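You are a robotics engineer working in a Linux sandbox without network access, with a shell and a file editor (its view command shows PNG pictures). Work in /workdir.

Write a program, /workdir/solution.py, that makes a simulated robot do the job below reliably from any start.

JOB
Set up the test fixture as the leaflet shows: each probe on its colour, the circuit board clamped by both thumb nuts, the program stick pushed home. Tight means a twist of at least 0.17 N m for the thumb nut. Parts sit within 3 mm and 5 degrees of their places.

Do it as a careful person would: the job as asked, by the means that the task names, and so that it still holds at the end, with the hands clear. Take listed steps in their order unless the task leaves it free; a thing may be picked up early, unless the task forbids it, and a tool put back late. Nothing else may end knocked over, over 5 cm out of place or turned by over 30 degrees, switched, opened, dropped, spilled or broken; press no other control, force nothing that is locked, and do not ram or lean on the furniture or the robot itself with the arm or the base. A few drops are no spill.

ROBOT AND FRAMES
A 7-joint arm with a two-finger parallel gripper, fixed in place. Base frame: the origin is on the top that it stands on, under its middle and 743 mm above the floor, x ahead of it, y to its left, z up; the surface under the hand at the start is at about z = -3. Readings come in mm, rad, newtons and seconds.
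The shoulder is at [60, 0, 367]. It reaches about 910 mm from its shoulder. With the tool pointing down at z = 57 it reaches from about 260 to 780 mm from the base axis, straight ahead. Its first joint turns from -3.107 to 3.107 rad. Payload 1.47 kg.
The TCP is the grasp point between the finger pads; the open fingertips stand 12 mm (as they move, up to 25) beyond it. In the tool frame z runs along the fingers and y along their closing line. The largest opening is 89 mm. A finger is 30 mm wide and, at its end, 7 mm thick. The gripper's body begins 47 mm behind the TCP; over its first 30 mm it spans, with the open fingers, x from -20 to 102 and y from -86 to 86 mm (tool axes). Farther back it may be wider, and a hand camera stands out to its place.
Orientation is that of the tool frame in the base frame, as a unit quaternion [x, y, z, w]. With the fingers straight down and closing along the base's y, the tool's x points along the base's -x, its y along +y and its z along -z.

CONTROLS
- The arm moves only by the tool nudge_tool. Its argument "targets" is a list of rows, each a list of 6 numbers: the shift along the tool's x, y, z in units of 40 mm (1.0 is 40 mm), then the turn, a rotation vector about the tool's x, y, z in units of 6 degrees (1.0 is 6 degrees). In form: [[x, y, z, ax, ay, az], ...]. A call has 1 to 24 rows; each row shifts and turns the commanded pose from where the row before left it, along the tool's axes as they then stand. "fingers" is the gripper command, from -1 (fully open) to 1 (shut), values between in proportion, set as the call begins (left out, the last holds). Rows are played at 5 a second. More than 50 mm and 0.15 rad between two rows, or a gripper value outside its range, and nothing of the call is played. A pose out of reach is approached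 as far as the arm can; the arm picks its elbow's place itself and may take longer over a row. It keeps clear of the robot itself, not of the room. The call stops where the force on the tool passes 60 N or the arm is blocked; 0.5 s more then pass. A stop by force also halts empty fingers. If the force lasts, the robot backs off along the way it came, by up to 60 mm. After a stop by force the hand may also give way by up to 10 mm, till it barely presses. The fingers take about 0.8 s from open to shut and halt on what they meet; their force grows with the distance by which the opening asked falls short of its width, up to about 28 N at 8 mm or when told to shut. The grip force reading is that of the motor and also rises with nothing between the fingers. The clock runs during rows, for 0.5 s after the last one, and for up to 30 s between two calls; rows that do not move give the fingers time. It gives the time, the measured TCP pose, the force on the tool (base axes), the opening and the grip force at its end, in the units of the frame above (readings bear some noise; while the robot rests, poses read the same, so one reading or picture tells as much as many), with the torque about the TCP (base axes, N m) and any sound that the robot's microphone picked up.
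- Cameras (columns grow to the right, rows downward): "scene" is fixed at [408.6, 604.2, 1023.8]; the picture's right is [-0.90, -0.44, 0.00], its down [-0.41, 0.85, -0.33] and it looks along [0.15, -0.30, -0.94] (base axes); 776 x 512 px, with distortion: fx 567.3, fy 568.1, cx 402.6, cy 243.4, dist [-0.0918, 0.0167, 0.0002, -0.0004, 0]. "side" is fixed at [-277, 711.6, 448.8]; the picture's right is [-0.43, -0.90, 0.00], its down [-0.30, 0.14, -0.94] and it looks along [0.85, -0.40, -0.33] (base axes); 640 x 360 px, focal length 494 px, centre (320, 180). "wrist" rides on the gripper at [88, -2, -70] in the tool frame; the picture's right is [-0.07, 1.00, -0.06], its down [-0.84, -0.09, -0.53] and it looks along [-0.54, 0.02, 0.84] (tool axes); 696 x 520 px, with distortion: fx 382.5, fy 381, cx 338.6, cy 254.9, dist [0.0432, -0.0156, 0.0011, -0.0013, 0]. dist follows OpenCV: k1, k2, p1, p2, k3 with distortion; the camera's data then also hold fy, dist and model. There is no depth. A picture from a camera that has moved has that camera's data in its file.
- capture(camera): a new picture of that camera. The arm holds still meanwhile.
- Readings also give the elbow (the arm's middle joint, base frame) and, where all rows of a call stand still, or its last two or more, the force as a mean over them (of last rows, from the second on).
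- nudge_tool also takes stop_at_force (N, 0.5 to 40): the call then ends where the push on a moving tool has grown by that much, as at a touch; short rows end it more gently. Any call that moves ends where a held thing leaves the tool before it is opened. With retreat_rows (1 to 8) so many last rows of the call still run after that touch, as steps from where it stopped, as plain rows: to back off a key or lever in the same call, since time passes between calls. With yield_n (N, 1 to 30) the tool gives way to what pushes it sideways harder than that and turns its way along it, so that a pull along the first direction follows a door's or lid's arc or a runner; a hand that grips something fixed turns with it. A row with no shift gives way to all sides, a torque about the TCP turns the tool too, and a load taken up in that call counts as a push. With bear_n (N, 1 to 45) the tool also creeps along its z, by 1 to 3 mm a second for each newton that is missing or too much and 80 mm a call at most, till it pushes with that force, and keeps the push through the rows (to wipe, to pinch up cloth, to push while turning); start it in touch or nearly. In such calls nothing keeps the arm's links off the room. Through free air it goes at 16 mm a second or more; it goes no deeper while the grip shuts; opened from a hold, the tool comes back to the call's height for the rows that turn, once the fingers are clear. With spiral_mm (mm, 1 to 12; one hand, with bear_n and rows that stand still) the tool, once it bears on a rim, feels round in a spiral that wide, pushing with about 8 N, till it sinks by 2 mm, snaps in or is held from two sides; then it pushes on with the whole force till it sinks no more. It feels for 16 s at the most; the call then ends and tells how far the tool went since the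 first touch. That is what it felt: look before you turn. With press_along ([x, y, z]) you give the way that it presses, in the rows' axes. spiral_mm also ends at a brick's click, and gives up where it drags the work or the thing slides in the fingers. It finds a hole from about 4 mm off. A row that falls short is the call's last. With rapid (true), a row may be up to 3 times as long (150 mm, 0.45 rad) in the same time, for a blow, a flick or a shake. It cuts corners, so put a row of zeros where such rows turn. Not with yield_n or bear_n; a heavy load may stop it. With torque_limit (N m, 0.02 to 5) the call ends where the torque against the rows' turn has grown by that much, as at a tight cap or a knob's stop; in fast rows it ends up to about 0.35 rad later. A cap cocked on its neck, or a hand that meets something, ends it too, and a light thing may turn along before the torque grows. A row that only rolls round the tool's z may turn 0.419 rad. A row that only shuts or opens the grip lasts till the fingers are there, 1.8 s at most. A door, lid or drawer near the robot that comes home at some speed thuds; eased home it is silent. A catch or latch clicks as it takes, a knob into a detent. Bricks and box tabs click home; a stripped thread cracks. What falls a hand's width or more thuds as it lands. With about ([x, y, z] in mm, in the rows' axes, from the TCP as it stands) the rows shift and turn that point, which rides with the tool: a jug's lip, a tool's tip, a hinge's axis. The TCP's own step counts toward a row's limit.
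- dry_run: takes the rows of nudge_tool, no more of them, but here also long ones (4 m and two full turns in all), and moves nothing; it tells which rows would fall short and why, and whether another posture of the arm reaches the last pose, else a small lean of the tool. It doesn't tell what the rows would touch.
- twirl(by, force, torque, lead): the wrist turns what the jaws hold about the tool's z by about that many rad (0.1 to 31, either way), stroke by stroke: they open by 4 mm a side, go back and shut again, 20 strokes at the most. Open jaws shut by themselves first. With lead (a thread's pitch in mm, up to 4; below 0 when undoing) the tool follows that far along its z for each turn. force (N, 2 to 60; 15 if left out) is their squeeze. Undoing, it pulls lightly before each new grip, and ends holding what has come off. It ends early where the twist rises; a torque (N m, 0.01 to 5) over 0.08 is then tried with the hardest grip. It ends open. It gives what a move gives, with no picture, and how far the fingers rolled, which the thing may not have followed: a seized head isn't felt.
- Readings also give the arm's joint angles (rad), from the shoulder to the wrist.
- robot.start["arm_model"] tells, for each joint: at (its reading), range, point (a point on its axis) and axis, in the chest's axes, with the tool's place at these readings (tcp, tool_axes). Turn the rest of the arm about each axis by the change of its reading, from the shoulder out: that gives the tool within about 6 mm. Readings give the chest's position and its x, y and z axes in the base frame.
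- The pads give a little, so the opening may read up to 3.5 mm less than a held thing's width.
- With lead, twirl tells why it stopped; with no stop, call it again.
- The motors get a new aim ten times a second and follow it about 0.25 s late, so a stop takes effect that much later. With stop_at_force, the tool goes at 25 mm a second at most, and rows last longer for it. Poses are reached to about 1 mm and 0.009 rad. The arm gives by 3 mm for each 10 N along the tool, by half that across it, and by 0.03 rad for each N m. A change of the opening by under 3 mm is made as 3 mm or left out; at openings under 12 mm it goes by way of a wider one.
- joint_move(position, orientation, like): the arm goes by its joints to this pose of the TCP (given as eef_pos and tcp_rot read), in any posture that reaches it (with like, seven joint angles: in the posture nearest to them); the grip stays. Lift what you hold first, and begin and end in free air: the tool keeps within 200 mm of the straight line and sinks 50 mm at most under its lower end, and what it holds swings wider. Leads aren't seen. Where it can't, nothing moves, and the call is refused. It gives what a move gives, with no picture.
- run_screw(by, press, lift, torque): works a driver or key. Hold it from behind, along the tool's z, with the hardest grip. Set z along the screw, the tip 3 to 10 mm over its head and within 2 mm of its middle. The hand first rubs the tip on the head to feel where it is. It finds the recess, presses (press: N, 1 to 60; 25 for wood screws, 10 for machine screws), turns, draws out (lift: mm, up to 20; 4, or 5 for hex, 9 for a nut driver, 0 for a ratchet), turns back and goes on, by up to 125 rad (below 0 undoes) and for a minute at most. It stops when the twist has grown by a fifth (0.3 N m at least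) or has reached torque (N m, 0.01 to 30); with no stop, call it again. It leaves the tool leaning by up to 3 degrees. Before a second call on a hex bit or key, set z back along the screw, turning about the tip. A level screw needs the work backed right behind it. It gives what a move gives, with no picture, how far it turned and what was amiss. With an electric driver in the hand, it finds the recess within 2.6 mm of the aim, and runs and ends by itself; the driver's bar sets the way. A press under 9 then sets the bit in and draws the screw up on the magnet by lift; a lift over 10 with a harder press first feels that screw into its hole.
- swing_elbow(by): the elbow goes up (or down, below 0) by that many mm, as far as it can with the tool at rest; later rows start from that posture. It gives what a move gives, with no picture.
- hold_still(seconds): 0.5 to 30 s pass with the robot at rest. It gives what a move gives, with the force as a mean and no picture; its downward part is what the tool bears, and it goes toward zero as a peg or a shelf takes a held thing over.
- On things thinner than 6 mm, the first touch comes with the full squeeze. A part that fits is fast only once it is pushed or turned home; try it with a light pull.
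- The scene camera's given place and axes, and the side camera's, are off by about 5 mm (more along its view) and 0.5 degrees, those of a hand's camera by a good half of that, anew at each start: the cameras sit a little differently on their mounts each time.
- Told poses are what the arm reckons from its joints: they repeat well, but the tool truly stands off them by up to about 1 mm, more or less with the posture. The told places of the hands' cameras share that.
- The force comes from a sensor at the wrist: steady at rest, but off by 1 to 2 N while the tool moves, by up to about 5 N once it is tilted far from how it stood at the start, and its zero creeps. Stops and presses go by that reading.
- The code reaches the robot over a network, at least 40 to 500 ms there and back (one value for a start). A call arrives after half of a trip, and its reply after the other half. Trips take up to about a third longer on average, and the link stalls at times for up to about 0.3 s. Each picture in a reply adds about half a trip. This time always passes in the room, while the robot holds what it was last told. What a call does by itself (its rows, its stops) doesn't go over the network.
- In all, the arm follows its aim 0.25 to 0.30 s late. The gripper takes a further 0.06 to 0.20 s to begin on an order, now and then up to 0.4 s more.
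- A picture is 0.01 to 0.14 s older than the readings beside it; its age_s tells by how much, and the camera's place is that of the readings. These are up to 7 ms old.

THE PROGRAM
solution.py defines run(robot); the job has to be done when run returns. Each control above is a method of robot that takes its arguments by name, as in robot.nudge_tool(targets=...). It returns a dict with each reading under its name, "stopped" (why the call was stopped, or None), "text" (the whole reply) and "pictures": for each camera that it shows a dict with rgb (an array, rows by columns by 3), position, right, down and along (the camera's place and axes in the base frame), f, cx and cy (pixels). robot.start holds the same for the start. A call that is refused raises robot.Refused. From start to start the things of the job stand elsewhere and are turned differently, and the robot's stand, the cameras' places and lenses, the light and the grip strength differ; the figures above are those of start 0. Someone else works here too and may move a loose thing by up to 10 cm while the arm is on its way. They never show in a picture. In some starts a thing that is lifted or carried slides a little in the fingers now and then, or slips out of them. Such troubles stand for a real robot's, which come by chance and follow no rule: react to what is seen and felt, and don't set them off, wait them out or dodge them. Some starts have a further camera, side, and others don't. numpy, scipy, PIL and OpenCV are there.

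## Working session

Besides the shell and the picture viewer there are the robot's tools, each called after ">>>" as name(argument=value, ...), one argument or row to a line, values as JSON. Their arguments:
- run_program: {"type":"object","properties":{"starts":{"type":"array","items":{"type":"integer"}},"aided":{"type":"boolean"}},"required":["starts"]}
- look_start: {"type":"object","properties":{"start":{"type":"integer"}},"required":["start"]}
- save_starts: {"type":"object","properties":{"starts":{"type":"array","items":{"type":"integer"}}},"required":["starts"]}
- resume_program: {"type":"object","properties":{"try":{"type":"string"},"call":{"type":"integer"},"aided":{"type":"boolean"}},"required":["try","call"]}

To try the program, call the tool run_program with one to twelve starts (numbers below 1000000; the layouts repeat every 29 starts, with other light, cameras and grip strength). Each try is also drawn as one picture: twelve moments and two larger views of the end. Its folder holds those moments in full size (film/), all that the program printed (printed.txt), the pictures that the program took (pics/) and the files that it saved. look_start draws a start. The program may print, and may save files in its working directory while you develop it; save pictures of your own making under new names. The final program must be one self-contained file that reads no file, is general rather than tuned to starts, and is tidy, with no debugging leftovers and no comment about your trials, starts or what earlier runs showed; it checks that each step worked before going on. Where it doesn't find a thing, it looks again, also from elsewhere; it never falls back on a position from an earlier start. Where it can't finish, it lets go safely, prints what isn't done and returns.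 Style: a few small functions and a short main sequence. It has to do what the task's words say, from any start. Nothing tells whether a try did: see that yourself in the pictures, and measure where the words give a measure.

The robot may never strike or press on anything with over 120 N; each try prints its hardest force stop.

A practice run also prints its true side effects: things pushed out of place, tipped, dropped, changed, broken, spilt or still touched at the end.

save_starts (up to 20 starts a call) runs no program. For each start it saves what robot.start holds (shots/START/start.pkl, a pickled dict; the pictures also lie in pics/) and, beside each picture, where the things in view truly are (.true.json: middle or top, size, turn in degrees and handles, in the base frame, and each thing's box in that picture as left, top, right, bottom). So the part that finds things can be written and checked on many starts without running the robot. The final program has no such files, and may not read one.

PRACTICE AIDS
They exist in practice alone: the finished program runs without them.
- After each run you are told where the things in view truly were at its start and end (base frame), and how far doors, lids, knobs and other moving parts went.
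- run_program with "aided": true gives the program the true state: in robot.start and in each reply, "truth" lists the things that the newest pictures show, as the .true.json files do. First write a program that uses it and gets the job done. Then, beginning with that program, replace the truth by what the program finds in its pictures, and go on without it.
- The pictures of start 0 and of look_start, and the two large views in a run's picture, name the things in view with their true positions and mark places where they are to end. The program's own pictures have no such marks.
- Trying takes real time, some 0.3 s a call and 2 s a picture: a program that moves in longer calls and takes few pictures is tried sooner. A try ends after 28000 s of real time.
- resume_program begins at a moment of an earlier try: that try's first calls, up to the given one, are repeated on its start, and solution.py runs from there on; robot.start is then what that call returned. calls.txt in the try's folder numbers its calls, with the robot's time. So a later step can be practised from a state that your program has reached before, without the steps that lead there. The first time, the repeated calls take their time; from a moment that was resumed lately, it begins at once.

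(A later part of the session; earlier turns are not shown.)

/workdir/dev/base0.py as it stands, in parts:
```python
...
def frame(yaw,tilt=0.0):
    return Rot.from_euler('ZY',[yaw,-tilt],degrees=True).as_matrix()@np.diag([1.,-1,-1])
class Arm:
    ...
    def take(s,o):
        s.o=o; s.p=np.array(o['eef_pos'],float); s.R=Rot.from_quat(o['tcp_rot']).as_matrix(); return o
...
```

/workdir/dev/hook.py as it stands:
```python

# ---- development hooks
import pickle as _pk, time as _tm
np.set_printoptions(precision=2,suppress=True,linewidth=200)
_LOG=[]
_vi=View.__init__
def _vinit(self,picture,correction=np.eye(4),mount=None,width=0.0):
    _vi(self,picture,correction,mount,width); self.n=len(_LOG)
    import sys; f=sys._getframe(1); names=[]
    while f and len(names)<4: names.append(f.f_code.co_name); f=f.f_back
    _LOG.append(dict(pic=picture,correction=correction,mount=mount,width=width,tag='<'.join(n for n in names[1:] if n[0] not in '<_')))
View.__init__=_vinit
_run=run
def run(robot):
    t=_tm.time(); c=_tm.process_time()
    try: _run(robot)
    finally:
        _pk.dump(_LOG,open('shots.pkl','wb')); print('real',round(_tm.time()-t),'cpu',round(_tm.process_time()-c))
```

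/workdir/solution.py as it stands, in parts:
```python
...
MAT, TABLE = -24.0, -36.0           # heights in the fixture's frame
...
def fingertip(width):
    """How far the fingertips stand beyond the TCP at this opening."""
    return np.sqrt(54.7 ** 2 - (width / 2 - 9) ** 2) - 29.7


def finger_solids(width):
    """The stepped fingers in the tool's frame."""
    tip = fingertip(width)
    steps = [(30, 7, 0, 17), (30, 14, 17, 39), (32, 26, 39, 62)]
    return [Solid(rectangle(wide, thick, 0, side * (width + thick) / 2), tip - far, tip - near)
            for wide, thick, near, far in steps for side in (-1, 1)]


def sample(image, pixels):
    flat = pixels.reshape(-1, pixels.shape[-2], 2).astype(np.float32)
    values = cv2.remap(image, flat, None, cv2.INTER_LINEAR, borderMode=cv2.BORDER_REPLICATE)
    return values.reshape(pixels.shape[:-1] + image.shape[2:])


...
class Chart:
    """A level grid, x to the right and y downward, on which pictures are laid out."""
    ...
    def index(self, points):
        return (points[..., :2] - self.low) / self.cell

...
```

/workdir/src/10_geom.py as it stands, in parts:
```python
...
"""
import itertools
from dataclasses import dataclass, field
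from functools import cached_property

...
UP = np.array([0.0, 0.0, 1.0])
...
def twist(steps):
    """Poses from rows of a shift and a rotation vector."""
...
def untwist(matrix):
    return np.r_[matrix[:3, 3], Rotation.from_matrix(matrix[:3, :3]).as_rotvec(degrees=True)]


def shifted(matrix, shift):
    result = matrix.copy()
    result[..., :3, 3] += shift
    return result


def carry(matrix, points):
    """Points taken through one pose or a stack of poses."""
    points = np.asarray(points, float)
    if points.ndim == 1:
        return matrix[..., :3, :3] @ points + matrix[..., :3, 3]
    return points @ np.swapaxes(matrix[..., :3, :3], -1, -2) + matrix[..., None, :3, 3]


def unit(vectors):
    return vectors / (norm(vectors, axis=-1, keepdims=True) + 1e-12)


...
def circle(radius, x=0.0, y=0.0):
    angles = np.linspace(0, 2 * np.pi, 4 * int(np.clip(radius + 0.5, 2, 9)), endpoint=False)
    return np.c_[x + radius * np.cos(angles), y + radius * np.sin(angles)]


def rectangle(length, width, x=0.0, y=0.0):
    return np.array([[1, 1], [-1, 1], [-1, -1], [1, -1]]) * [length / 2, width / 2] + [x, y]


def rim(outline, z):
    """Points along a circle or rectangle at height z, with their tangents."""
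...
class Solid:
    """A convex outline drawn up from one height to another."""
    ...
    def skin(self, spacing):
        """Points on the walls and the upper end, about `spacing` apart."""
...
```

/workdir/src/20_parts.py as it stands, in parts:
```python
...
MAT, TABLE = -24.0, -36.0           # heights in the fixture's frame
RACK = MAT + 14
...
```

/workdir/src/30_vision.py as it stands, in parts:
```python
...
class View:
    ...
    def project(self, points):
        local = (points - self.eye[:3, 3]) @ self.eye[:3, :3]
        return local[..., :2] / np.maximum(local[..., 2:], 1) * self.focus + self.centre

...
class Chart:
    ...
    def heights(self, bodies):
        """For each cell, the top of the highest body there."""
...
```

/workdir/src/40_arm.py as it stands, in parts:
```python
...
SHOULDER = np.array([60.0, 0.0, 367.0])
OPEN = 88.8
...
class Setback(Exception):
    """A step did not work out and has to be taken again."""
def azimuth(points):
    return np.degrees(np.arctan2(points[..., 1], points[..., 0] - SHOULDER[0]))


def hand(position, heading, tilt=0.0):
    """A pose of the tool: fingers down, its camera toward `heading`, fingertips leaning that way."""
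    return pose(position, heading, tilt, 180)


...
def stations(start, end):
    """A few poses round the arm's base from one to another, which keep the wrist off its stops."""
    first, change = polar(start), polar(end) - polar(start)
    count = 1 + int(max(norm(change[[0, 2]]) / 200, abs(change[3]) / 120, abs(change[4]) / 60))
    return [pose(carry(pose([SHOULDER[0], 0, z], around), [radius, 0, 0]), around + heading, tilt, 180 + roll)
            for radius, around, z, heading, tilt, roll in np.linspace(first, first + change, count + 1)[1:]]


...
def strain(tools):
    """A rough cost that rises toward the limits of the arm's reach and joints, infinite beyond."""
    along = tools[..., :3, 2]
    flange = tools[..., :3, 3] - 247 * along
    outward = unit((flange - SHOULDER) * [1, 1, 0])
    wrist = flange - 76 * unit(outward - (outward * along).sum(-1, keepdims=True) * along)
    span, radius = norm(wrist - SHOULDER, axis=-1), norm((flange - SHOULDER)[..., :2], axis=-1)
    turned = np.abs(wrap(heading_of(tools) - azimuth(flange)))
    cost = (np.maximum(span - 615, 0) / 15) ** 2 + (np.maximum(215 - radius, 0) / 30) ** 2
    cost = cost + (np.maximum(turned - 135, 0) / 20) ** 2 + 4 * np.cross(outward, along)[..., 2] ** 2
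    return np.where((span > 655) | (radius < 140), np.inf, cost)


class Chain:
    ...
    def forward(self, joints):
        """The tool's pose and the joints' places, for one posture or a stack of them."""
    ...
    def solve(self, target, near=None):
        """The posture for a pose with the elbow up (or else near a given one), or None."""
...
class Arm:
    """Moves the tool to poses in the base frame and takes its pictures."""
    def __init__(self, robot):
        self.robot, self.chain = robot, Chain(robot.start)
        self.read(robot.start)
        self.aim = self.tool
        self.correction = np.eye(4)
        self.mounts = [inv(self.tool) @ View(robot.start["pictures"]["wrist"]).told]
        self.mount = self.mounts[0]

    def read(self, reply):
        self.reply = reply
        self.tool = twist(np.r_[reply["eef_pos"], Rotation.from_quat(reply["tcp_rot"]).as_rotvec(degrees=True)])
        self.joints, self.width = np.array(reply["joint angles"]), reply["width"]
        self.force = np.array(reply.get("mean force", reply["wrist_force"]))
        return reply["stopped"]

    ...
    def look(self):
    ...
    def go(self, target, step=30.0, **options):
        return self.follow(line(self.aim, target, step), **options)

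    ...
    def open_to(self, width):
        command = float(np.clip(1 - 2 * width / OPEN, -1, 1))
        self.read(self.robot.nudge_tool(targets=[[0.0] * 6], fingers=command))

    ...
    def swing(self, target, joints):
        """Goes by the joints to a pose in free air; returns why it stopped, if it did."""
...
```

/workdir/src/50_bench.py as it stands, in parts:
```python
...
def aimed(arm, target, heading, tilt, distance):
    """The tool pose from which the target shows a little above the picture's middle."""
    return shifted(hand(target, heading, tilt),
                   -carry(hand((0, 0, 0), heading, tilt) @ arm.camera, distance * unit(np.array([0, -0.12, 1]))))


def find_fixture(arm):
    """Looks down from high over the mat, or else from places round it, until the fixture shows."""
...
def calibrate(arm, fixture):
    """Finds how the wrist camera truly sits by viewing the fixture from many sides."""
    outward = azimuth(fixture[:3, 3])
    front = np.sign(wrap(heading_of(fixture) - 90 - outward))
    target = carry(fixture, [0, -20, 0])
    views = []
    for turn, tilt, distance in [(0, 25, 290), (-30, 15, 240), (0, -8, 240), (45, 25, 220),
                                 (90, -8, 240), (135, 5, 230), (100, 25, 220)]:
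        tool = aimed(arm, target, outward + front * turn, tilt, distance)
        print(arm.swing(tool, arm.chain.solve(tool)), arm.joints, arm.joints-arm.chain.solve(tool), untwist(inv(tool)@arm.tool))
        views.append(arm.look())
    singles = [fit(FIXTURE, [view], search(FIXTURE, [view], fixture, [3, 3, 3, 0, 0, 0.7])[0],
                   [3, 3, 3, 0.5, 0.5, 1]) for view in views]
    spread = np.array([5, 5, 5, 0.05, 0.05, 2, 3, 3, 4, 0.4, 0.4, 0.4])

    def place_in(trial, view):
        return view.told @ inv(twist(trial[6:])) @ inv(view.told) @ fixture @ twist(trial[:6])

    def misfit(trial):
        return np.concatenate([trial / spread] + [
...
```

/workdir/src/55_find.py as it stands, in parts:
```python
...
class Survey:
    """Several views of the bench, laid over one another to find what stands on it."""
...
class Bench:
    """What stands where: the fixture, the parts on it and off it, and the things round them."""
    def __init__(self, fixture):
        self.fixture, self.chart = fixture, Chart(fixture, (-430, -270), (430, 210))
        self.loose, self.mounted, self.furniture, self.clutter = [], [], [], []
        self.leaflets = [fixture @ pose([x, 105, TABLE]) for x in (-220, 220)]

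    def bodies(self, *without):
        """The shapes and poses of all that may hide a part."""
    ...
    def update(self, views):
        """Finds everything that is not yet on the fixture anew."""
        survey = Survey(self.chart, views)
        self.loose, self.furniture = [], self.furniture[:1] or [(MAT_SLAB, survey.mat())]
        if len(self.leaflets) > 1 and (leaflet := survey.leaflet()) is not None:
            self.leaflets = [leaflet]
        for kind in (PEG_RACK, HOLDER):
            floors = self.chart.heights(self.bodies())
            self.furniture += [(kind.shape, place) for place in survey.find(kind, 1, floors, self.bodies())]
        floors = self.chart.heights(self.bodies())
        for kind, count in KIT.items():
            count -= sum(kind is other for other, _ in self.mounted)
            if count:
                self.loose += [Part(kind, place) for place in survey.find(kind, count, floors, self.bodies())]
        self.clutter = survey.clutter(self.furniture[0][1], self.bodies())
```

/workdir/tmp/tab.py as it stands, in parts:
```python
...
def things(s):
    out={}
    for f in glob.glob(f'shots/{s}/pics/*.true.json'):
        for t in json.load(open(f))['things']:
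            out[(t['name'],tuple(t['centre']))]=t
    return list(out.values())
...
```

View /workdir/tmp/a.png

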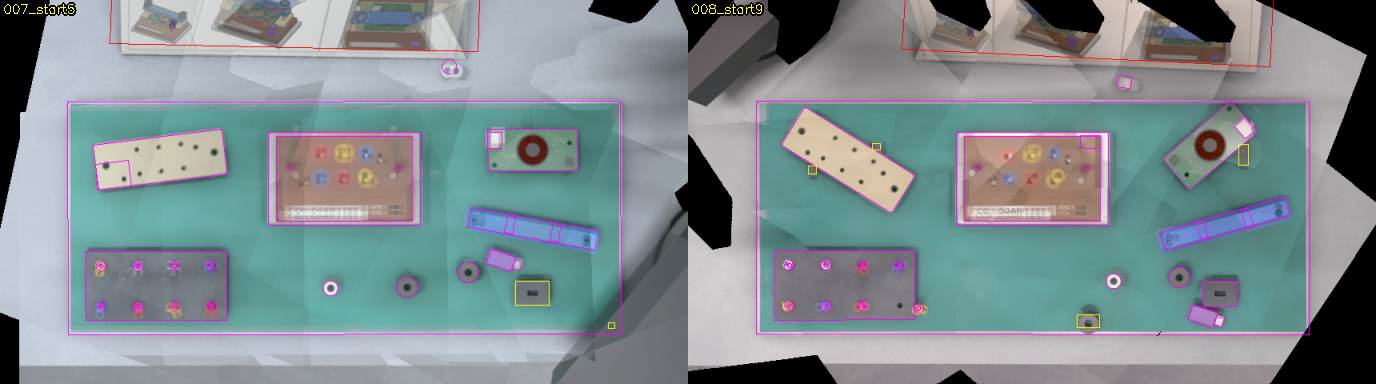

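```bash
cd /workdir && cat > src/45_plan.py <<'E'
# ---------------------------------------------------------------- keeping clear

@lru_cache(maxsize=None)
def hand_points(*widths):
    """Points on the hand in the tool's frame, with its fingers at each of the openings."""
    span = 122 + 0.67 * max(widths)
    housing = [Solid(rectangle(62, 110), -100, -44), Solid(rectangle(44, span), -70, -30),
               Solid(rectangle(42, 48, 90), -90, -45), Solid(rectangle(60, 48, 55), -105, -75),
               Solid(rectangle(32, 60, -48), -128, -72), Solid(circle(52), -300, -100)]
    fingers = [solid.skin(4 if solid.high > 12 else 7) for width in widths for solid in finger_solids(width)]
    return np.vstack(fingers + [solid.skin(9 if solid.low > -200 else 16) for solid in housing])


class Terrain:
    """The heights of everything on the bench, widened by several margins."""
    PENALTIES = {-2: np.inf, 0: 25, 2: 6, 5: 2, 10: 0.7}

    def __init__(self, frame, bodies):
        self.chart = Chart(frame, (-700, -500), (700, 500))
        self.layers = {0: self.chart.heights(bodies)}

    def depth(self, points, margin):
        """How far each set of points would have to rise to be clear."""
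        if margin not in self.layers:
            disc = cv2.getStructuringElement(cv2.MORPH_ELLIPSE * (margin < 20), (2 * abs(margin) + 1,) * 2)
            self.layers[margin] = (cv2.dilate if margin > 0 else cv2.erode)(self.layers[0], disc)
        local = carry(inv(self.chart.frame), points)
        return (sample(self.layers[margin], np.rint(self.chart.index(local))) - local[..., 2]).max(-1)

    def cost(self, tools, points):
        """How awkward each pose of the tool is, for the arm and for the things near it."""
        costs = strain(tools)
        usable = np.isfinite(costs)
        if usable.any():
            world = carry(tools[usable], points)
            for margin, penalty in self.PENALTIES.items():
                costs[usable] += np.where(self.depth(world, margin) > -0.3, penalty, 0)
        return costs

    def above(self, tool, points, gap=12):
        """The pose raised into free air."""
        return shifted(tool, max(self.depth(carry(tool, points), 10) + gap, 0) * UP)


def carried_points(arm):
    """Points on the hand and on what it holds, in the tool's frame."""
    load = [carry(arm.held, solid.skin(6)) for solid in arm.load.shape.solids] if arm.load else []
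    return np.vstack([hand_points(round(arm.width))] + load)


def route(arm, terrain, start, end):
    """Poses and postures that lead from one pose in free air to another, as low as is safe."""
    points = carried_points(arm)
    for extra in (0, 15, 30, 50, 80, 120, 180, 260):
        floor = min(start[2, 3], end[2, 3]) + extra
        first, last = (shifted(tool, max(floor - tool[2, 3], 0) * UP) for tool in (start, end))
        stops = [first] * bool(floor > start[2, 3]) + stations(first, last) + [end] * bool(floor > end[2, 3])
        postures = [arm.chain.solve(stop) for stop in stops]
        if all(joints is not None for joints in postures):
            tools, links = arm.chain.forward(np.vstack([np.linspace(a, b, 3 + int(50 * abs(b - a).max()))
                                                        for a, b in zip([arm.joints] + postures, postures)]))
            forearm = np.linspace(links[:, 3], links[:, 5], 8) - 55 * UP
            if terrain.depth(carry(tools, points), 5).max() < -6 and terrain.depth(forearm, 55).max() < 0:
                return list(zip(stops, postures))
    raise Setback("there is no clear way for the arm")


def travel(arm, terrain, target):
    """Rises into free air and goes to a pose, or to free air over it."""
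    points = carried_points(arm)
    start = terrain.above(arm.aim, points)
    if start[2, 3] > arm.aim[2, 3] + 3:
        arm.go(start, 12)
    for stop, joints in route(arm, terrain, arm.tool, terrain.above(target, points)):
        if arm.swing(stop, joints) and arm.go(stop, 20, stop_at_force=15):
            raise Setback("the arm did not get through")


def approach(arm, target):
    """Goes the last stretch straight and by feel, then trims what is left of the error."""
    if arm.go(target, 5, stop_at_force=7):
        raise Setback("the hand met something on its way down")
    for _ in range(3):
        error = (target - arm.tool)[:3, 3]
        if norm(error * [1, 1, 0.5]) > 0.45:
            arm.go(shifted(arm.aim, 0.7 * error))


# ---------------------------------------------------------------- choosing a grip

@lru_cache(maxsize=None)
def grips(kind):
    """Poses of the tool in a part's frame that hold it well enough, with their costs and classes."""
    body, tip = kind.shape.body, fingertip(kind.width)
    half = 0 if kind.symmetry > 2 else body.size[0] / 2
    face = np.array(list(itertools.product(np.linspace(-half, half, 1 + int(half)), [0],
                                           np.linspace(body.low, body.high, 12))))
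    choices = np.array(list(itertools.product(
        (0, 180)[:1 + (kind.symmetry == 1)], range(-180, 180, 5), range(len(kind.lows)), range(-36, 37))))
    side, tilt, rank, ahead = choices.T
    tools = twist(np.outer(side, np.eye(6)[5])) @ twist(np.outer(-tilt, np.eye(6)[4])) @ hand(tip * UP, 0)
    tools[:, 0, 3] += ahead
    tools[:, 2, 3] += np.take(kind.lows, rank) + 15 * abs(np.sin(np.radians(tilt)))
    on_pad = carry(inv(tools), face)
    hold = np.clip(np.minimum(15 - abs(on_pad[..., 0]), tip - on_pad[..., 2]) / 4, 0, 1).mean(1)
    hold /= hold[tilt == 0].max()
    off_centre = carry(inv(tools), body.centre)[:, 0]
    costs = 8 * np.maximum(1 - hold, 0) ** 2 + abs(tilt) / 25 + rank + (off_centre / 16) ** 2
    usable = (hold > 0.07) & (carry(inv(tools), kind.shape.corners)[..., 2].min(1) > -30)
    order = np.flatnonzero(usable)[costs[usable].argsort()]
    return tools[order], costs[order], (choices // [1, 1, 1, 4])[order]


def workable(tools):
    """Which poses have the jaws about level and the hand no flatter than its housing allows."""
    tilt = np.degrees(np.arctan2(tools[..., 2, 0], -tools[..., 2, 2]))
    return (abs(tools[..., 2, 1]) < 0.5) & (tilt > -47) & (tilt < 77)


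@dataclass
class Plan:
    cost: float
    part: object
    grip: np.ndarray        # the tool in the part's frame
    opening: float
    goal: np.ndarray        # the part's pose when it is put down
    short: float            # how far over the goal it is let go


def plans(part, goals, terrain, straight=False):
    """Ways to take a part and put it at one of the goals, cheapest first."""
    kind, found, seen = part.kind, [], set()
    tools, costs, classes = (column[:1] if straight else column for column in grips(kind))
    starts, ends = part.place @ kind.turns, np.concatenate([goal @ kind.turns for goal in goals])
    tips = np.vstack([solid.corners for solid in finger_solids(kind.width)[:2]])
    for tool, cost, group in zip(tools, costs, map(tuple, classes)):
        if len(found) > 12 and cost > min(plan.cost for plan in found) + 1:
            break
        firsts, lasts = (places[workable(places @ tool)] for places in (starts, ends))
        if group in seen or not len(firsts) or not len(lasts):
            continue
        firsts = firsts[terrain.depth(carry(firsts @ tool, tips), -2) < -1.2]
        if not len(firsts):
            continue
        seen.add(group)
        releasing = hand_points(kind.width, kind.width + 7)
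        shorts = np.clip(terrain.depth(carry(lasts @ tool, releasing), 0) + 1, 0, kind.drop)
        putting = terrain.cost(shifted(lasts @ tool, shorts[:, None] * UP), releasing) + np.sqrt(shorts)
        end = putting.argmin()
        for gap, extra in ((16, 0), (7, 1.5)) if np.isfinite(putting[end]) else ():
            taking = terrain.cost(firsts @ tool, hand_points(kind.width, kind.width + gap))
            found += [Plan(cost + extra + taking[k] + putting[end], part, inv(part.place) @ firsts[k] @ tool,
                           kind.width + gap, lasts[end] @ inv(firsts[k]) @ part.place, shorts[end])
                      for k in taking.argsort()[:3] if np.isfinite(taking[k])]
    return sorted(found, key=lambda plan: plan.cost)


def feasible(arm, options):
    """The first of the plans whose two ends the arm can reach, or None."""
    return next((plan for plan in options[:60] if all(
        arm.chain.solve(place @ plan.grip) is not None for place in (plan.part.place, plan.goal))), None)


E
python - <<'E'
p='/workdir/src/10_geom.py'; s=open(p).read()
s=s.replace("from dataclasses import dataclass, field","from dataclasses import dataclass").replace("import cached_property","import cached_property, lru_cache")
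open(p,'w').write(s)
p='/workdir/src/40_arm.py'; s=open(p).read()
s=s.replace('''        self.correction = np.eye(4)
''','''        self.load, self.held = None, None       # the kind of part in the hand, and its pose there
        self.correction = np.eye(4)
''')
s=s.replace("    cost = cost + (np.maximum(turned - 135, 0) / 20) ** 2 + 4 * np.cross(outward, along)[..., 2] ** 2\n","    cost = cost + (np.maximum(turned - 135, 0) / 20) ** 2 + turned / 400\n    cost = cost + 4 * np.cross(outward, along)[..., 2] ** 2 + 20 * tools[..., 2, 1] ** 2\n")
open(p,'w').write(s)
p='/workdir/src/50_bench.py'; s=open(p).read()
s=s.replace('''        tool = aimed(arm, target, outward + front * turn, tilt, distance)
        print(arm.swing(tool, arm.chain.solve(tool)), arm.joints, arm.joints-arm.chain.solve(tool), untwist(inv(tool)@arm.tool))
        views.append(arm.look())
''','''        with suppress(Setback):
            travel(arm, terrain, aimed(arm, target, outward + front * turn, tilt, distance))
        views.append(arm.look())
''').replace('''    views = []
    for turn''','''    terrain, views = Bench(fixture).terrain(), []
    for turn''')
s=s.rstrip()+'''


def overlook(arm, terrain, spot, distance, turns=(0, -30, 30, -60, 60)):
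    """A picture from as nearly straight over a spot as the arm finds easy."""
    choices = np.array(list(itertools.product(turns, range(-5, 50, 5), (0, 40, 80, 120))))
    inward = unit((SHOULDER - spot) * [1, 1, 0])
    tools = np.array([aimed(arm, spot + back * distance / 280 * inward, azimuth(spot) + turn, tilt, distance)
                      for turn, tilt, back in choices])
    aside = norm((tools @ arm.camera)[:, :2, 3] - spot[:2], axis=1)
    costs = terrain.cost(tools, carried_points(arm)) + (aside / 60) ** 2 + abs(choices) @ [1 / 60, 0, 1 / 100]
    for tool in tools[costs.argsort()[:20]]:
        with suppress(Setback):
            travel(arm, terrain, tool)
            break
    return arm.look()


def survey(arm, bench):
    """Looks over the whole bench, each time from other places, and finds the parts on it."""
    arm.open_to(OPEN)
    terrain, side = bench.terrain(), np.sign(carry(inv(bench.chart.frame), SHOULDER)[0])
    shift = [(0, 0, 0), (40, -45, 0), (-40, 35, 0)][bench.surveys % 3]
    spots = [(-90, 30), (-270, 20), (-270, -140), (-90, -150), (90, -150), (270, -140), (270, 20), (90, 30)]
    bench.surveys += 1
    bench.update([overlook(arm, terrain, carry(bench.chart.frame, np.add((side * x, y, MAT), shift)), 280)
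                  for x, y in spots])


'''
open(p,'w').write(s)
p='/workdir/src/10_geom.py'; s=open(p).read()
s=s.replace("import itertools\n","import itertools\nfrom contextlib import suppress\n")
open(p,'w').write(s)
p='/workdir/src/55_find.py'; s=open(p).read()
s=s.replace('''for x in (-220, 220)]
''','''for x in (-220, 220)]
        self.surveys, self.views = 0, []
''').replace('''        survey = Survey(self.chart, views)
''','''        survey, self.views = Survey(self.chart, views), views
''')
open(p,'w').write(s)
E
cat > dev/exp5.py <<'E'
def run(robot):
    arm=Arm(robot)
    F=calibrate(arm,find_fixture(arm)); bench=Bench(F); Bench.update=lambda s,v:None
    _pk.dump((F,None),open('F.pkl','wb'))
    survey(arm,bench)
E
cat src/[1-5]*.py dev/exp5.py dev/hook.py > solution.py; python -c "import solution"
```

```text
(no output)
```

>>> run_program(
  starts=[0,8,20,21,22,24,26,4],
  aided=true,
)

```text
start 0: the program ran to its end; ended at 68 s after 51 calls; force stops 0; side effects: none; picture: runs/009_start0/film.png
truly, at the start (base frame, mm): red probe middle [685.0, 307.0, 25.0], turned -84.0 degrees; yellow probe middle [713.0, 387.0, 27.0], turned -173.0 degrees; blue probe middle [668.0, 382.0, 27.0], turned -173.0 degrees; blue probe middle [759.0, 393.0, 27.0], turned 8.0 degrees; red probe middle [765.0, 343.0, 27.0], turned -173.0 degrees; yellow probe middle [724.0, 311.0, 25.0], turned -157.0 degrees; locating pin middle [622.0, 376.0, 31.0], turned -173.0 degrees; locating pin middle [628.0, 327.0, 31.0], turned -173.0 degrees; spacer sleeve middle [325.0, 166.0, 16.0], turned -67.0 degrees; spacer sleeve middle [328.0, 293.0, 16.0], turned -127.0 degrees; carrier plate middle [716.0, 202.0, 24.0], turned 15.0 degrees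; circuit board middle [247.0, 135.0, 28.0], turned -141.0 degrees; clamp bridge middle [241.0, 218.0, 22.0], turned 12.0 degrees; thumb nut middle [389.0, 352.0, 17.0], turned -36.0 degrees; thumb nut middle [331.0, 363.0, 17.0], turned -124.0 degrees; program stick middle [234.0, 267.0, 15.0], turned 164.0 degrees
truly, at the end (base frame, mm): red probe middle [685.0, 307.0, 25.0], turned -84.0 degrees; yellow probe middle [713.0, 387.0, 27.0], turned -173.0 degrees; blue probe middle [668.0, 382.0, 27.0], turned -173.0 degrees; blue probe middle [759.0, 393.0, 27.0], turned 8.0 degrees; red probe middle [765.0, 343.0, 27.0], turned -173.0 degrees; yellow probe middle [724.0, 311.0, 25.0], turned -157.0 degrees; locating pin middle [622.0, 376.0, 31.0], turned -173.0 degrees; locating pin middle [628.0, 327.0, 31.0], turned -173.0 degrees; spacer sleeve middle [325.0, 166.0, 16.0], turned -67.0 degrees; spacer sleeve middle [328.0, 293.0, 16.0], turned -127.0 degrees; carrier plate middle [716.0, 202.0, 24.0], turned 15.0 degrees; circuit board middle [247.0, 135.0, 28.0], turned -141.0 degrees; clamp bridge middle [241.0, 218.0, 22.0], turned 12.0 degrees; thumb nut middle [389.0, 352.0, 17.0], turned -36.0 degrees; thumb nut middle [331.0, 363.0, 17.0], turned -124.0 degrees; program stick middle [234.0, 267.0, 15.0], turned 164.0 degrees
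real 59 cpu 3

start 8: the program ran to its end; ended at 70 s after 51 calls; force stops 0; side effects: none; picture: runs/009_start8/film.png
truly, at the start (base frame, mm): red probe middle [660.0, 143.0, 21.0], turned 82.0 degrees; yellow probe middle [754.0, 188.0, 21.0], turned 82.0 degrees; blue probe middle [800.0, 186.0, 21.0], turned 158.0 degrees; blue probe middle [706.0, 140.0, 21.0], turned -57.0 degrees; red probe middle [798.0, 136.0, 21.0], turned 81.0 degrees; yellow probe middle [711.0, 218.0, 19.0], turned -34.0 degrees; locating pin middle [662.0, 193.0, 25.0], turned 177.0 degrees; locating pin middle [757.0, 111.0, 23.0], turned -115.0 degrees; spacer sleeve middle [352.0, 36.0, 11.0], turned -81.0 degrees; spacer sleeve middle [521.0, 209.0, 11.0], turned 14.0 degrees; carrier plate middle [724.0, 2.0, 18.0], turned -15.0 degrees; circuit board middle [252.0, 1.0, 22.0], turned -40.0 degrees; clamp bridge middle [261.0, 118.0, 17.0], turned 121.0 degrees; thumb nut middle [443.0, 208.0, 11.0], turned -76.0 degrees; thumb nut middle [357.0, 225.0, 11.0], turned -105.0 degrees; program stick middle [270.0, 230.0, 10.0], turned 60.0 degrees
truly, at the end (base frame, mm): red probe middle [660.0, 143.0, 21.0], turned 82.0 degrees; yellow probe middle [754.0, 188.0, 21.0], turned 82.0 degrees; blue probe middle [800.0, 186.0, 21.0], turned 158.0 degrees; blue probe middle [706.0, 140.0, 21.0], turned -57.0 degrees; red probe middle [798.0, 136.0, 21.0], turned 81.0 degrees; yellow probe middle [711.0, 218.0, 19.0], turned -34.0 degrees; locating pin middle [662.0, 193.0, 25.0], turned 177.0 degrees; locating pin middle [757.0, 111.0, 23.0], turned -115.0 degrees; spacer sleeve middle [352.0, 36.0, 11.0], turned -81.0 degrees; spacer sleeve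 middle [521.0, 209.0, 11.0], turned 14.0 degrees; carrier plate middle [724.0, 2.0, 18.0], turned -15.0 degrees; circuit board middle [252.0, 1.0, 22.0], turned -40.0 degrees; clamp bridge middle [261.0, 118.0, 17.0], turned 121.0 degrees; thumb nut middle [443.0, 208.0, 11.0], turned -76.0 degrees; thumb nut middle [357.0, 225.0, 11.0], turned -105.0 degrees; program stick middle [270.0, 230.0, 10.0], turned 60.0 degrees
real 60 cpu 3

start 20: the program ran to its end; ended at 65 s after 51 calls; force stops 0; side effects: none; picture: runs/009_start20/film.png
truly, at the start (base frame, mm): red probe middle [838.0, 212.0, 26.0], turned 3.0 degrees; yellow probe middle [747.0, 204.0, 26.0], turned 56.0 degrees; blue probe middle [793.0, 208.0, 26.0], turned 49.0 degrees; blue probe middle [751.0, 155.0, 26.0], turned 66.0 degrees; red probe middle [842.0, 162.0, 26.0], turned 52.0 degrees; yellow probe middle [796.0, 158.0, 26.0], turned -157.0 degrees; locating pin middle [701.0, 201.0, 30.0], turned -29.0 degrees; locating pin middle [705.0, 151.0, 30.0], turned 14.0 degrees; spacer sleeve middle [533.0, -54.0, 15.0], turned -162.0 degrees; spacer sleeve middle [554.0, 215.0, 15.0], turned -89.0 degrees; carrier plate middle [783.0, 23.0, 23.0], turned 36.0 degrees; circuit board middle [317.0, -13.0, 27.0], turned 180.0 degrees; clamp bridge middle [316.0, 46.0, 21.0], turned -6.0 degrees; thumb nut middle [509.0, 218.0, 16.0], turned 73.0 degrees; thumb nut middle [342.0, 207.0, 16.0], turned 12.0 degrees; program stick middle [295.0, 103.0, 14.0], turned 70.0 degrees
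truly, at the end (base frame, mm): red probe middle [838.0, 212.0, 26.0], turned 3.0 degrees; yellow probe middle [747.0, 204.0, 26.0], turned 56.0 degrees; blue probe middle [793.0, 208.0, 26.0], turned 49.0 degrees; blue probe middle [751.0, 155.0, 26.0], turned 66.0 degrees; red probe middle [842.0, 162.0, 26.0], turned 52.0 degrees; yellow probe middle [796.0, 158.0, 26.0], turned -157.0 degrees; locating pin middle [701.0, 201.0, 30.0], turned -29.0 degrees; locating pin middle [705.0, 151.0, 30.0], turned 14.0 degrees; spacer sleeve middle [533.0, -54.0, 15.0], turned -162.0 degrees; spacer sleeve middle [554.0, 215.0, 15.0], turned -89.0 degrees; carrier plate middle [783.0, 23.0, 23.0], turned 36.0 degrees; circuit board middle [317.0, -13.0, 27.0], turned 180.0 degrees; clamp bridge middle [316.0, 46.0, 21.0], turned -6.0 degrees; thumb nut middle [509.0, 218.0, 16.0], turned 73.0 degrees; thumb nut middle [342.0, 207.0, 16.0], turned 12.0 degrees; program stick middle [295.0, 103.0, 14.0], turned 70.0 degrees
real 56 cpu 3

start 21: the program ran to its end; ended at 65 s after 53 calls; force stops 0; side effects: none; picture: runs/009_start21/film.png
truly, at the start (base frame, mm): red probe middle [617.0, -442.0, 21.0], turned 150.0 degrees; yellow probe middle [685.0, -437.0, 21.0], turned 167.0 degrees; blue probe middle [652.0, -405.0, 21.0], turned -134.0 degrees; blue probe middle [584.0, -410.0, 21.0], turned 153.0 degrees; red probe middle [718.0, -469.0, 21.0], turned 77.0 degrees; yellow probe middle [683.0, -505.0, 21.0], turned -178.0 degrees; locating pin middle [618.0, -374.0, 25.0], turned 136.0 degrees; locating pin middle [650.0, -473.0, 25.0], turned 0.0 degrees; spacer sleeve middle [495.0, -189.0, 0.0], turned 146.0 degrees;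 spacer sleeve middle [371.0, -167.0, 11.0], turned 162.0 degrees; carrier plate middle [537.0, -554.0, 18.0], turned 162.0 degrees; circuit board middle [194.0, -237.0, 22.0], turned -114.0 degrees; clamp bridge middle [194.0, -327.0, 17.0], turned 136.0 degrees; thumb nut middle [459.0, -253.0, 11.0], turned -51.0 degrees; thumb nut middle [418.0, -190.0, 11.0], turned 104.0 degrees; program stick middle [433.0, -142.0, 10.0], turned 14.0 degrees
truly, at the end (base frame, mm): red probe middle [617.0, -442.0, 21.0], turned 150.0 degrees; yellow probe middle [685.0, -437.0, 21.0], turned 167.0 degrees; blue probe middle [652.0, -405.0, 21.0], turned -134.0 degrees; blue probe middle [584.0, -410.0, 21.0], turned 153.0 degrees; red probe middle [718.0, -469.0, 21.0], turned 77.0 degrees; yellow probe middle [683.0, -505.0, 21.0], turned -178.0 degrees; locating pin middle [618.0, -374.0, 25.0], turned 136.0 degrees; locating pin middle [650.0, -473.0, 25.0], turned 0.0 degrees; spacer sleeve middle [495.0, -189.0, 0.0], turned 146.0 degrees; spacer sleeve middle [371.0, -167.0, 11.0], turned 162.0 degrees; carrier plate middle [537.0, -554.0, 18.0], turned 162.0 degrees; circuit board middle [194.0, -237.0, 22.0], turned -114.0 degrees; clamp bridge middle [194.0, -327.0, 17.0], turned 136.0 degrees; thumb nut middle [459.0, -253.0, 11.0], turned -51.0 degrees; thumb nut middle [418.0, -190.0, 11.0], turned 104.0 degrees; program stick middle [433.0, -142.0, 10.0], turned 14.0 degrees
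real 58 cpu 3

start 22: the program ran to its end; ended at 56 s after 51 calls; force stops 0; side effects: none; picture: runs/009_start22/film.png
truly, at the start (base frame, mm): red probe middle [688.0, 324.0, 29.0], turned 163.0 degrees; yellow probe middle [734.0, 325.0, 29.0], turned -74.0 degrees; blue probe middle [782.0, 254.0, 29.0], turned 35.0 degrees; blue probe middle [734.0, 275.0, 29.0], turned -40.0 degrees; red probe middle [642.0, 273.0, 29.0], turned -145.0 degrees; yellow probe middle [642.0, 323.0, 29.0], turned -74.0 degrees; locating pin middle [693.0, 250.0, 31.0], turned 54.0 degrees; locating pin middle [780.0, 325.0, 33.0], turned -172.0 degrees; spacer sleeve middle [434.0, 40.0, 8.0], turned -16.0 degrees; spacer sleeve middle [305.0, 193.0, 19.0], turned 111.0 degrees; carrier plate middle [714.0, 136.0, 26.0], turned -158.0 degrees; circuit board middle [261.0, 114.0, 30.0], turned 168.0 degrees; clamp bridge middle [354.0, 264.0, 25.0], turned -93.0 degrees; thumb nut middle [423.0, 332.0, 19.0], turned 167.0 degrees; thumb nut middle [276.0, 334.0, 19.0], turned 22.0 degrees; program stick middle [241.0, 302.0, 36.0], turned -174.0 degrees
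truly, at the end (base frame, mm): red probe middle [688.0, 324.0, 29.0], turned 163.0 degrees; yellow probe middle [734.0, 325.0, 29.0], turned -74.0 degrees; blue probe middle [782.0, 254.0, 29.0], turned 35.0 degrees; blue probe middle [734.0, 275.0, 29.0], turned -40.0 degrees; red probe middle [642.0, 273.0, 29.0], turned -145.0 degrees; yellow probe middle [642.0, 323.0, 29.0], turned -74.0 degrees; locating pin middle [693.0, 250.0, 31.0], turned 54.0 degrees; locating pin middle [780.0, 325.0, 33.0], turned -172.0 degrees; spacer sleeve middle [434.0, 40.0, 8.0], turned -16.0 degrees; spacer sleeve middle [305.0, 193.0, 19.0], turned 111.0 degrees; carrier plate middle [714.0, 136.0, 26.0], turned -158.0 degrees; circuit board middle [261.0, 114.0, 30.0], turned 168.0 degrees; clamp bridge middle [354.0, 264.0, 25.0], turned -93.0 degrees; thumb nut middle [423.0, 332.0, 19.0], turned 167.0 degrees; thumb nut middle [276.0, 334.0, 19.0], turned 22.0 degrees; program stick middle [241.0, 302.0, 36.0], turned -174.0 degrees
real 53 cpu 3

start 24: the program ran to its end; ended at 71 s after 51 calls; force stops 0; side effects: none; picture: runs/009_start24/film.png
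truly, at the start (base frame, mm): red probe middle [2.0, -449.0, 25.0], turned 171.0 degrees; yellow probe middle [139.0, -465.0, 25.0], turned -55.0 degrees; blue probe middle [48.0, -454.0, 25.0], turned 56.0 degrees; blue probe middle [99.0, -410.0, 25.0], turned -7.0 degrees; red probe middle [8.0, -399.0, 25.0], turned -7.0 degrees; yellow probe middle [54.0, -404.0, 25.0], turned -7.0 degrees; locating pin middle [93.0, -459.0, 29.0], turned -30.0 degrees; locating pin middle [144.0, -392.0, 29.0], turned 38.0 degrees; spacer sleeve middle [470.0, -534.0, 14.0], turned 115.0 degrees; spacer sleeve middle [285.0, -503.0, 14.0], turned -168.0 degrees; carrier plate middle [96.0, -269.0, 22.0], turned -12.0 degrees; circuit board middle [560.0, -318.0, 26.0], turned -7.0 degrees; clamp bridge middle [550.0, -407.0, 20.0], turned -162.0 degrees; thumb nut middle [339.0, -491.0, 15.0], turned 159.0 degrees; thumb nut middle [420.0, -526.0, 15.0], turned 74.0 degrees; program stick middle [447.0, -472.0, 13.0], turned -127.0 degrees
truly, at the end (base frame, mm): red probe middle [2.0, -449.0, 25.0], turned 171.0 degrees; yellow probe middle [139.0, -465.0, 25.0], turned -55.0 degrees; blue probe middle [48.0, -454.0, 25.0], turned 56.0 degrees; blue probe middle [99.0, -410.0, 25.0], turned -7.0 degrees; red probe middle [8.0, -399.0, 25.0], turned -7.0 degrees; yellow probe middle [54.0, -404.0, 25.0], turned -7.0 degrees; locating pin middle [93.0, -459.0, 29.0], turned -30.0 degrees; locating pin middle [144.0, -392.0, 29.0], turned 38.0 degrees; spacer sleeve middle [470.0, -534.0, 14.0], turned 115.0 degrees; spacer sleeve middle [285.0, -503.0, 14.0], turned -168.0 degrees; carrier plate middle [96.0, -269.0, 22.0], turned -12.0 degrees; circuit board middle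 [560.0, -318.0, 26.0], turned -7.0 degrees; clamp bridge middle [550.0, -407.0, 20.0], turned -162.0 degrees; thumb nut middle [339.0, -491.0, 15.0], turned 159.0 degrees; thumb nut middle [420.0, -526.0, 15.0], turned 74.0 degrees; program stick middle [447.0, -472.0, 13.0], turned -127.0 degrees
real 61 cpu 4

start 26: the program ran to its end; ended at 60 s after 51 calls; force stops 0; side effects: none; picture: runs/009_start26/film.png
truly, at the start (base frame, mm): red probe middle [720.0, 216.0, 24.0], turned 89.0 degrees; yellow probe middle [766.0, 266.0, 24.0], turned -93.0 degrees; blue probe middle [674.0, 266.0, 24.0], turned 176.0 degrees; blue probe middle [749.0, 194.0, 24.0], turned 31.0 degrees; red probe middle [720.0, 266.0, 24.0], turned -60.0 degrees; yellow probe middle [674.0, 216.0, 24.0], turned -108.0 degrees; locating pin middle [812.0, 216.0, 28.0], turned 42.0 degrees; locating pin middle [812.0, 266.0, 28.0], turned 152.0 degrees; spacer sleeve middle [484.0, -13.0, 3.0], turned 176.0 degrees; spacer sleeve middle [359.0, 61.0, 14.0], turned 122.0 degrees; carrier plate middle [746.0, 84.0, 21.0], turned -21.0 degrees; circuit board middle [273.0, 70.0, 25.0], turned -180.0 degrees; clamp bridge middle [268.0, 151.0, 20.0], turned 166.0 degrees; thumb nut middle [400.0, 298.0, 14.0], turned -58.0 degrees; thumb nut middle [336.0, 234.0, 14.0], turned 48.0 degrees; program stick middle [312.0, 297.0, 13.0], turned 126.0 degrees
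truly, at the end (base frame, mm): red probe middle [720.0, 216.0, 24.0], turned 89.0 degrees; yellow probe middle [766.0, 266.0, 24.0], turned -93.0 degrees; blue probe middle [674.0, 266.0, 24.0], turned 176.0 degrees; blue probe middle [749.0, 194.0, 24.0], turned 31.0 degrees; red probe middle [720.0, 266.0, 24.0], turned -60.0 degrees; yellow probe middle [674.0, 216.0, 24.0], turned -108.0 degrees; locating pin middle [812.0, 216.0, 28.0], turned 42.0 degrees; locating pin middle [812.0, 266.0, 28.0], turned 152.0 degrees; spacer sleeve middle [484.0, -13.0, 3.0], turned 176.0 degrees; spacer sleeve middle [359.0, 61.0, 14.0], turned 122.0 degrees; carrier plate middle [746.0, 84.0, 21.0], turned -21.0 degrees; circuit board middle [273.0, 70.0, 25.0], turned -180.0 degrees; clamp bridge middle [268.0, 151.0, 20.0], turned 166.0 degrees; thumb nut middle [400.0, 298.0, 14.0], turned -58.0 degrees; thumb nut middle [336.0, 234.0, 14.0], turned 48.0 degrees; program stick middle [312.0, 297.0, 13.0], turned 126.0 degrees
real 54 cpu 3

start 4: the program ran to its end; ended at 74 s after 51 calls; force stops 0; side effects: none; picture: runs/009_start4/film.png
truly, at the start (base frame, mm): red probe middle [713.0, 190.0, 22.0], turned -52.0 degrees; yellow probe middle [803.0, 254.0, 21.0], turned 126.0 degrees; blue probe middle [718.0, 240.0, 22.0], turned 174.0 degrees; blue probe middle [675.0, 266.0, 21.0], turned 113.0 degrees; red probe middle [667.0, 195.0, 22.0], turned -75.0 degrees; yellow probe middle [759.0, 186.0, 22.0], turned -54.0 degrees; locating pin middle [804.0, 181.0, 26.0], turned 142.0 degrees; locating pin middle [763.0, 236.0, 26.0], turned -165.0 degrees; spacer sleeve middle [591.0, 267.0, 11.0], turned 11.0 degrees; spacer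 sleeve middle [368.0, 72.0, 11.0], turned -90.0 degrees; carrier plate middle [727.0, 52.0, 19.0], turned -170.0 degrees; circuit board middle [263.0, 83.0, 23.0], turned 51.0 degrees; clamp bridge middle [302.0, 205.0, 17.0], turned 157.0 degrees; thumb nut middle [472.0, 294.0, 12.0], turned 95.0 degrees; thumb nut middle [425.0, 281.0, 12.0], turned -15.0 degrees; program stick middle [295.0, 311.0, 10.0], turned -24.0 degrees
truly, at the end (base frame, mm): red probe middle [713.0, 190.0, 22.0], turned -52.0 degrees; yellow probe middle [803.0, 254.0, 21.0], turned 126.0 degrees; blue probe middle [718.0, 240.0, 22.0], turned 174.0 degrees; blue probe middle [675.0, 266.0, 21.0], turned 113.0 degrees; red probe middle [667.0, 195.0, 22.0], turned -75.0 degrees; yellow probe middle [759.0, 186.0, 22.0], turned -54.0 degrees; locating pin middle [804.0, 181.0, 26.0], turned 142.0 degrees; locating pin middle [763.0, 236.0, 26.0], turned -165.0 degrees; spacer sleeve middle [591.0, 267.0, 11.0], turned 11.0 degrees; spacer sleeve middle [368.0, 72.0, 11.0], turned -90.0 degrees; carrier plate middle [727.0, 52.0, 19.0], turned -170.0 degrees; circuit board middle [263.0, 83.0, 23.0], turned 51.0 degrees; clamp bridge middle [302.0, 205.0, 17.0], turned 157.0 degrees; thumb nut middle [472.0, 294.0, 12.0], turned 95.0 degrees; thumb nut middle [425.0, 281.0, 12.0], turned -15.0 degrees; program stick middle [295.0, 311.0, 10.0], turned -24.0 degrees
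real 62 cpu 4
```

```bash
cd /workdir && cat > tmp/t1.py <<'E'
exec(open('/workdir/dev/env.py').read())
sys.path.insert(0,'/workdir/tmp'); from tab import things
def chroma(vs,P):
    c=np.vstack([sample(v.smooth,v.project(P))[sample(v.open_area,v.project(P))>0] for v in vs]); return c
def f(c):
    c=c[c.max(1)<250]; 
    if not len(c): return 'clip'
    m=np.median(c/c[:,1:2],0); return '%.2f,%.2f(%3d)'%(m[0],m[2],np.median(c[:,1]))
for d in sorted(glob.glob('/workdir/runs/00[89]*')+glob.glob('/workdir/runs/007_start5')):
    r=d.split('/')[-1]; V=load(r); F=pickle.load(open(V.dir+'/F.pkl','rb'))[0]; s=int(r.split('start')[1]); vs=V[-8:]; al=V[3:]
    lab=chroma(al,carry(F,rim(rectangle(97,9.6,-25,-56.7),0)[0])); lab=lab[lab[:,1]>np.percentile(lab[:,1],30)]
    brown=chroma(vs,carry(F,rim(rectangle(110,60),0)[0])); rack=chroma(vs,carry(F,rim(rectangle(160,4,-235,-148),RACK)[0])); mat=chroma(vs,carry(F,rim(rectangle(240,150,0,-14),MAT)[0]))
    T=things(s); nut=np.vstack([chroma(vs,rim(circle(8.5),7.5)[0]+t['centre']) for t in T if t['name']=='thumb nut']); sl=np.vstack([chroma(vs,rim(circle(6.8),7)[0]+t['centre']) for t in T if t['name']=='spacer sleeve' and t['tilt']!=90])
    tab=chroma(vs,carry(F,rim(rectangle(500,4,0,-232),TABLE)[0]))
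    print(s,'label',f(lab),'rack',f(rack),'nut',f(nut),'sleeve',f(sl),'brown',f(brown),'mat',f(mat),'table',f(tab))
E
python tmp/t1.py
```

```text
5 label 1.00,1.00(244) rack 0.92,1.09( 93) nut 0.96,1.04( 90) sleeve 0.97,1.01(232) brown 1.38,0.85( 99) mat 0.49,0.95(134) table 0.93,1.08(175)
9 label 1.07,0.99(219) rack 1.04,1.08( 85) nut 1.09,1.02( 90) sleeve 1.08,1.00(222) brown 1.42,0.79(104) mat 0.53,0.96(120) table 1.03,1.02(170)
0 label 0.99,0.96(215) rack 0.92,1.04( 81) nut 0.96,1.00( 72) sleeve 0.97,0.97(199) brown 1.36,0.83( 76) mat 0.48,0.87(106) table 0.92,1.00(137)
20 label 0.95,1.02(227) rack 0.84,1.16( 86) nut 0.90,1.10( 85) sleeve 0.90,1.05(202) brown 1.26,0.84( 95) mat 0.39,1.00(127) table 0.88,1.14(152)
21 label 1.02,1.05(223) rack 0.97,1.17( 81) nut 1.01,1.11( 72) sleeve 1.01,1.06(218) brown 1.44,0.89( 81) mat 0.50,1.06(114) table 0.98,1.19(156)
22 label 0.96,0.99(242) rack 0.86,1.07( 93) nut 0.91,1.03(128) sleeve 0.94,1.00(214) brown 1.27,0.86(100) mat 0.47,0.91(124) table 0.88,1.03(186)
24 label 1.02,1.00(232) rack 0.96,1.06( 81) nut 1.02,1.01( 81) sleeve 1.00,1.01(236) brown 1.44,0.75( 85) mat 0.45,0.90(122) table 0.98,1.03(178)
26 label 0.98,0.96(237) rack 0.90,1.05( 84) nut 0.94,0.99( 88) sleeve 0.94,0.96(222) brown 1.25,0.77( 90) mat 0.50,0.95(119) table 0.91,1.00(185)
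4 label 1.01,0.99(225) rack 0.93,1.09( 72) nut 0.98,1.04( 64) sleeve 0.99,0.99(183) brown 1.33,0.76( 97) mat 0.43,0.92(114) table 0.96,1.08(127)
8 label 1.00,0.96(246) rack 0.93,1.04( 86) nut 0.97,0.97(103) sleeve 0.98,0.94(232) brown 1.31,0.74( 93) mat 0.48,0.95(124) table 0.93,0.97(155)
```

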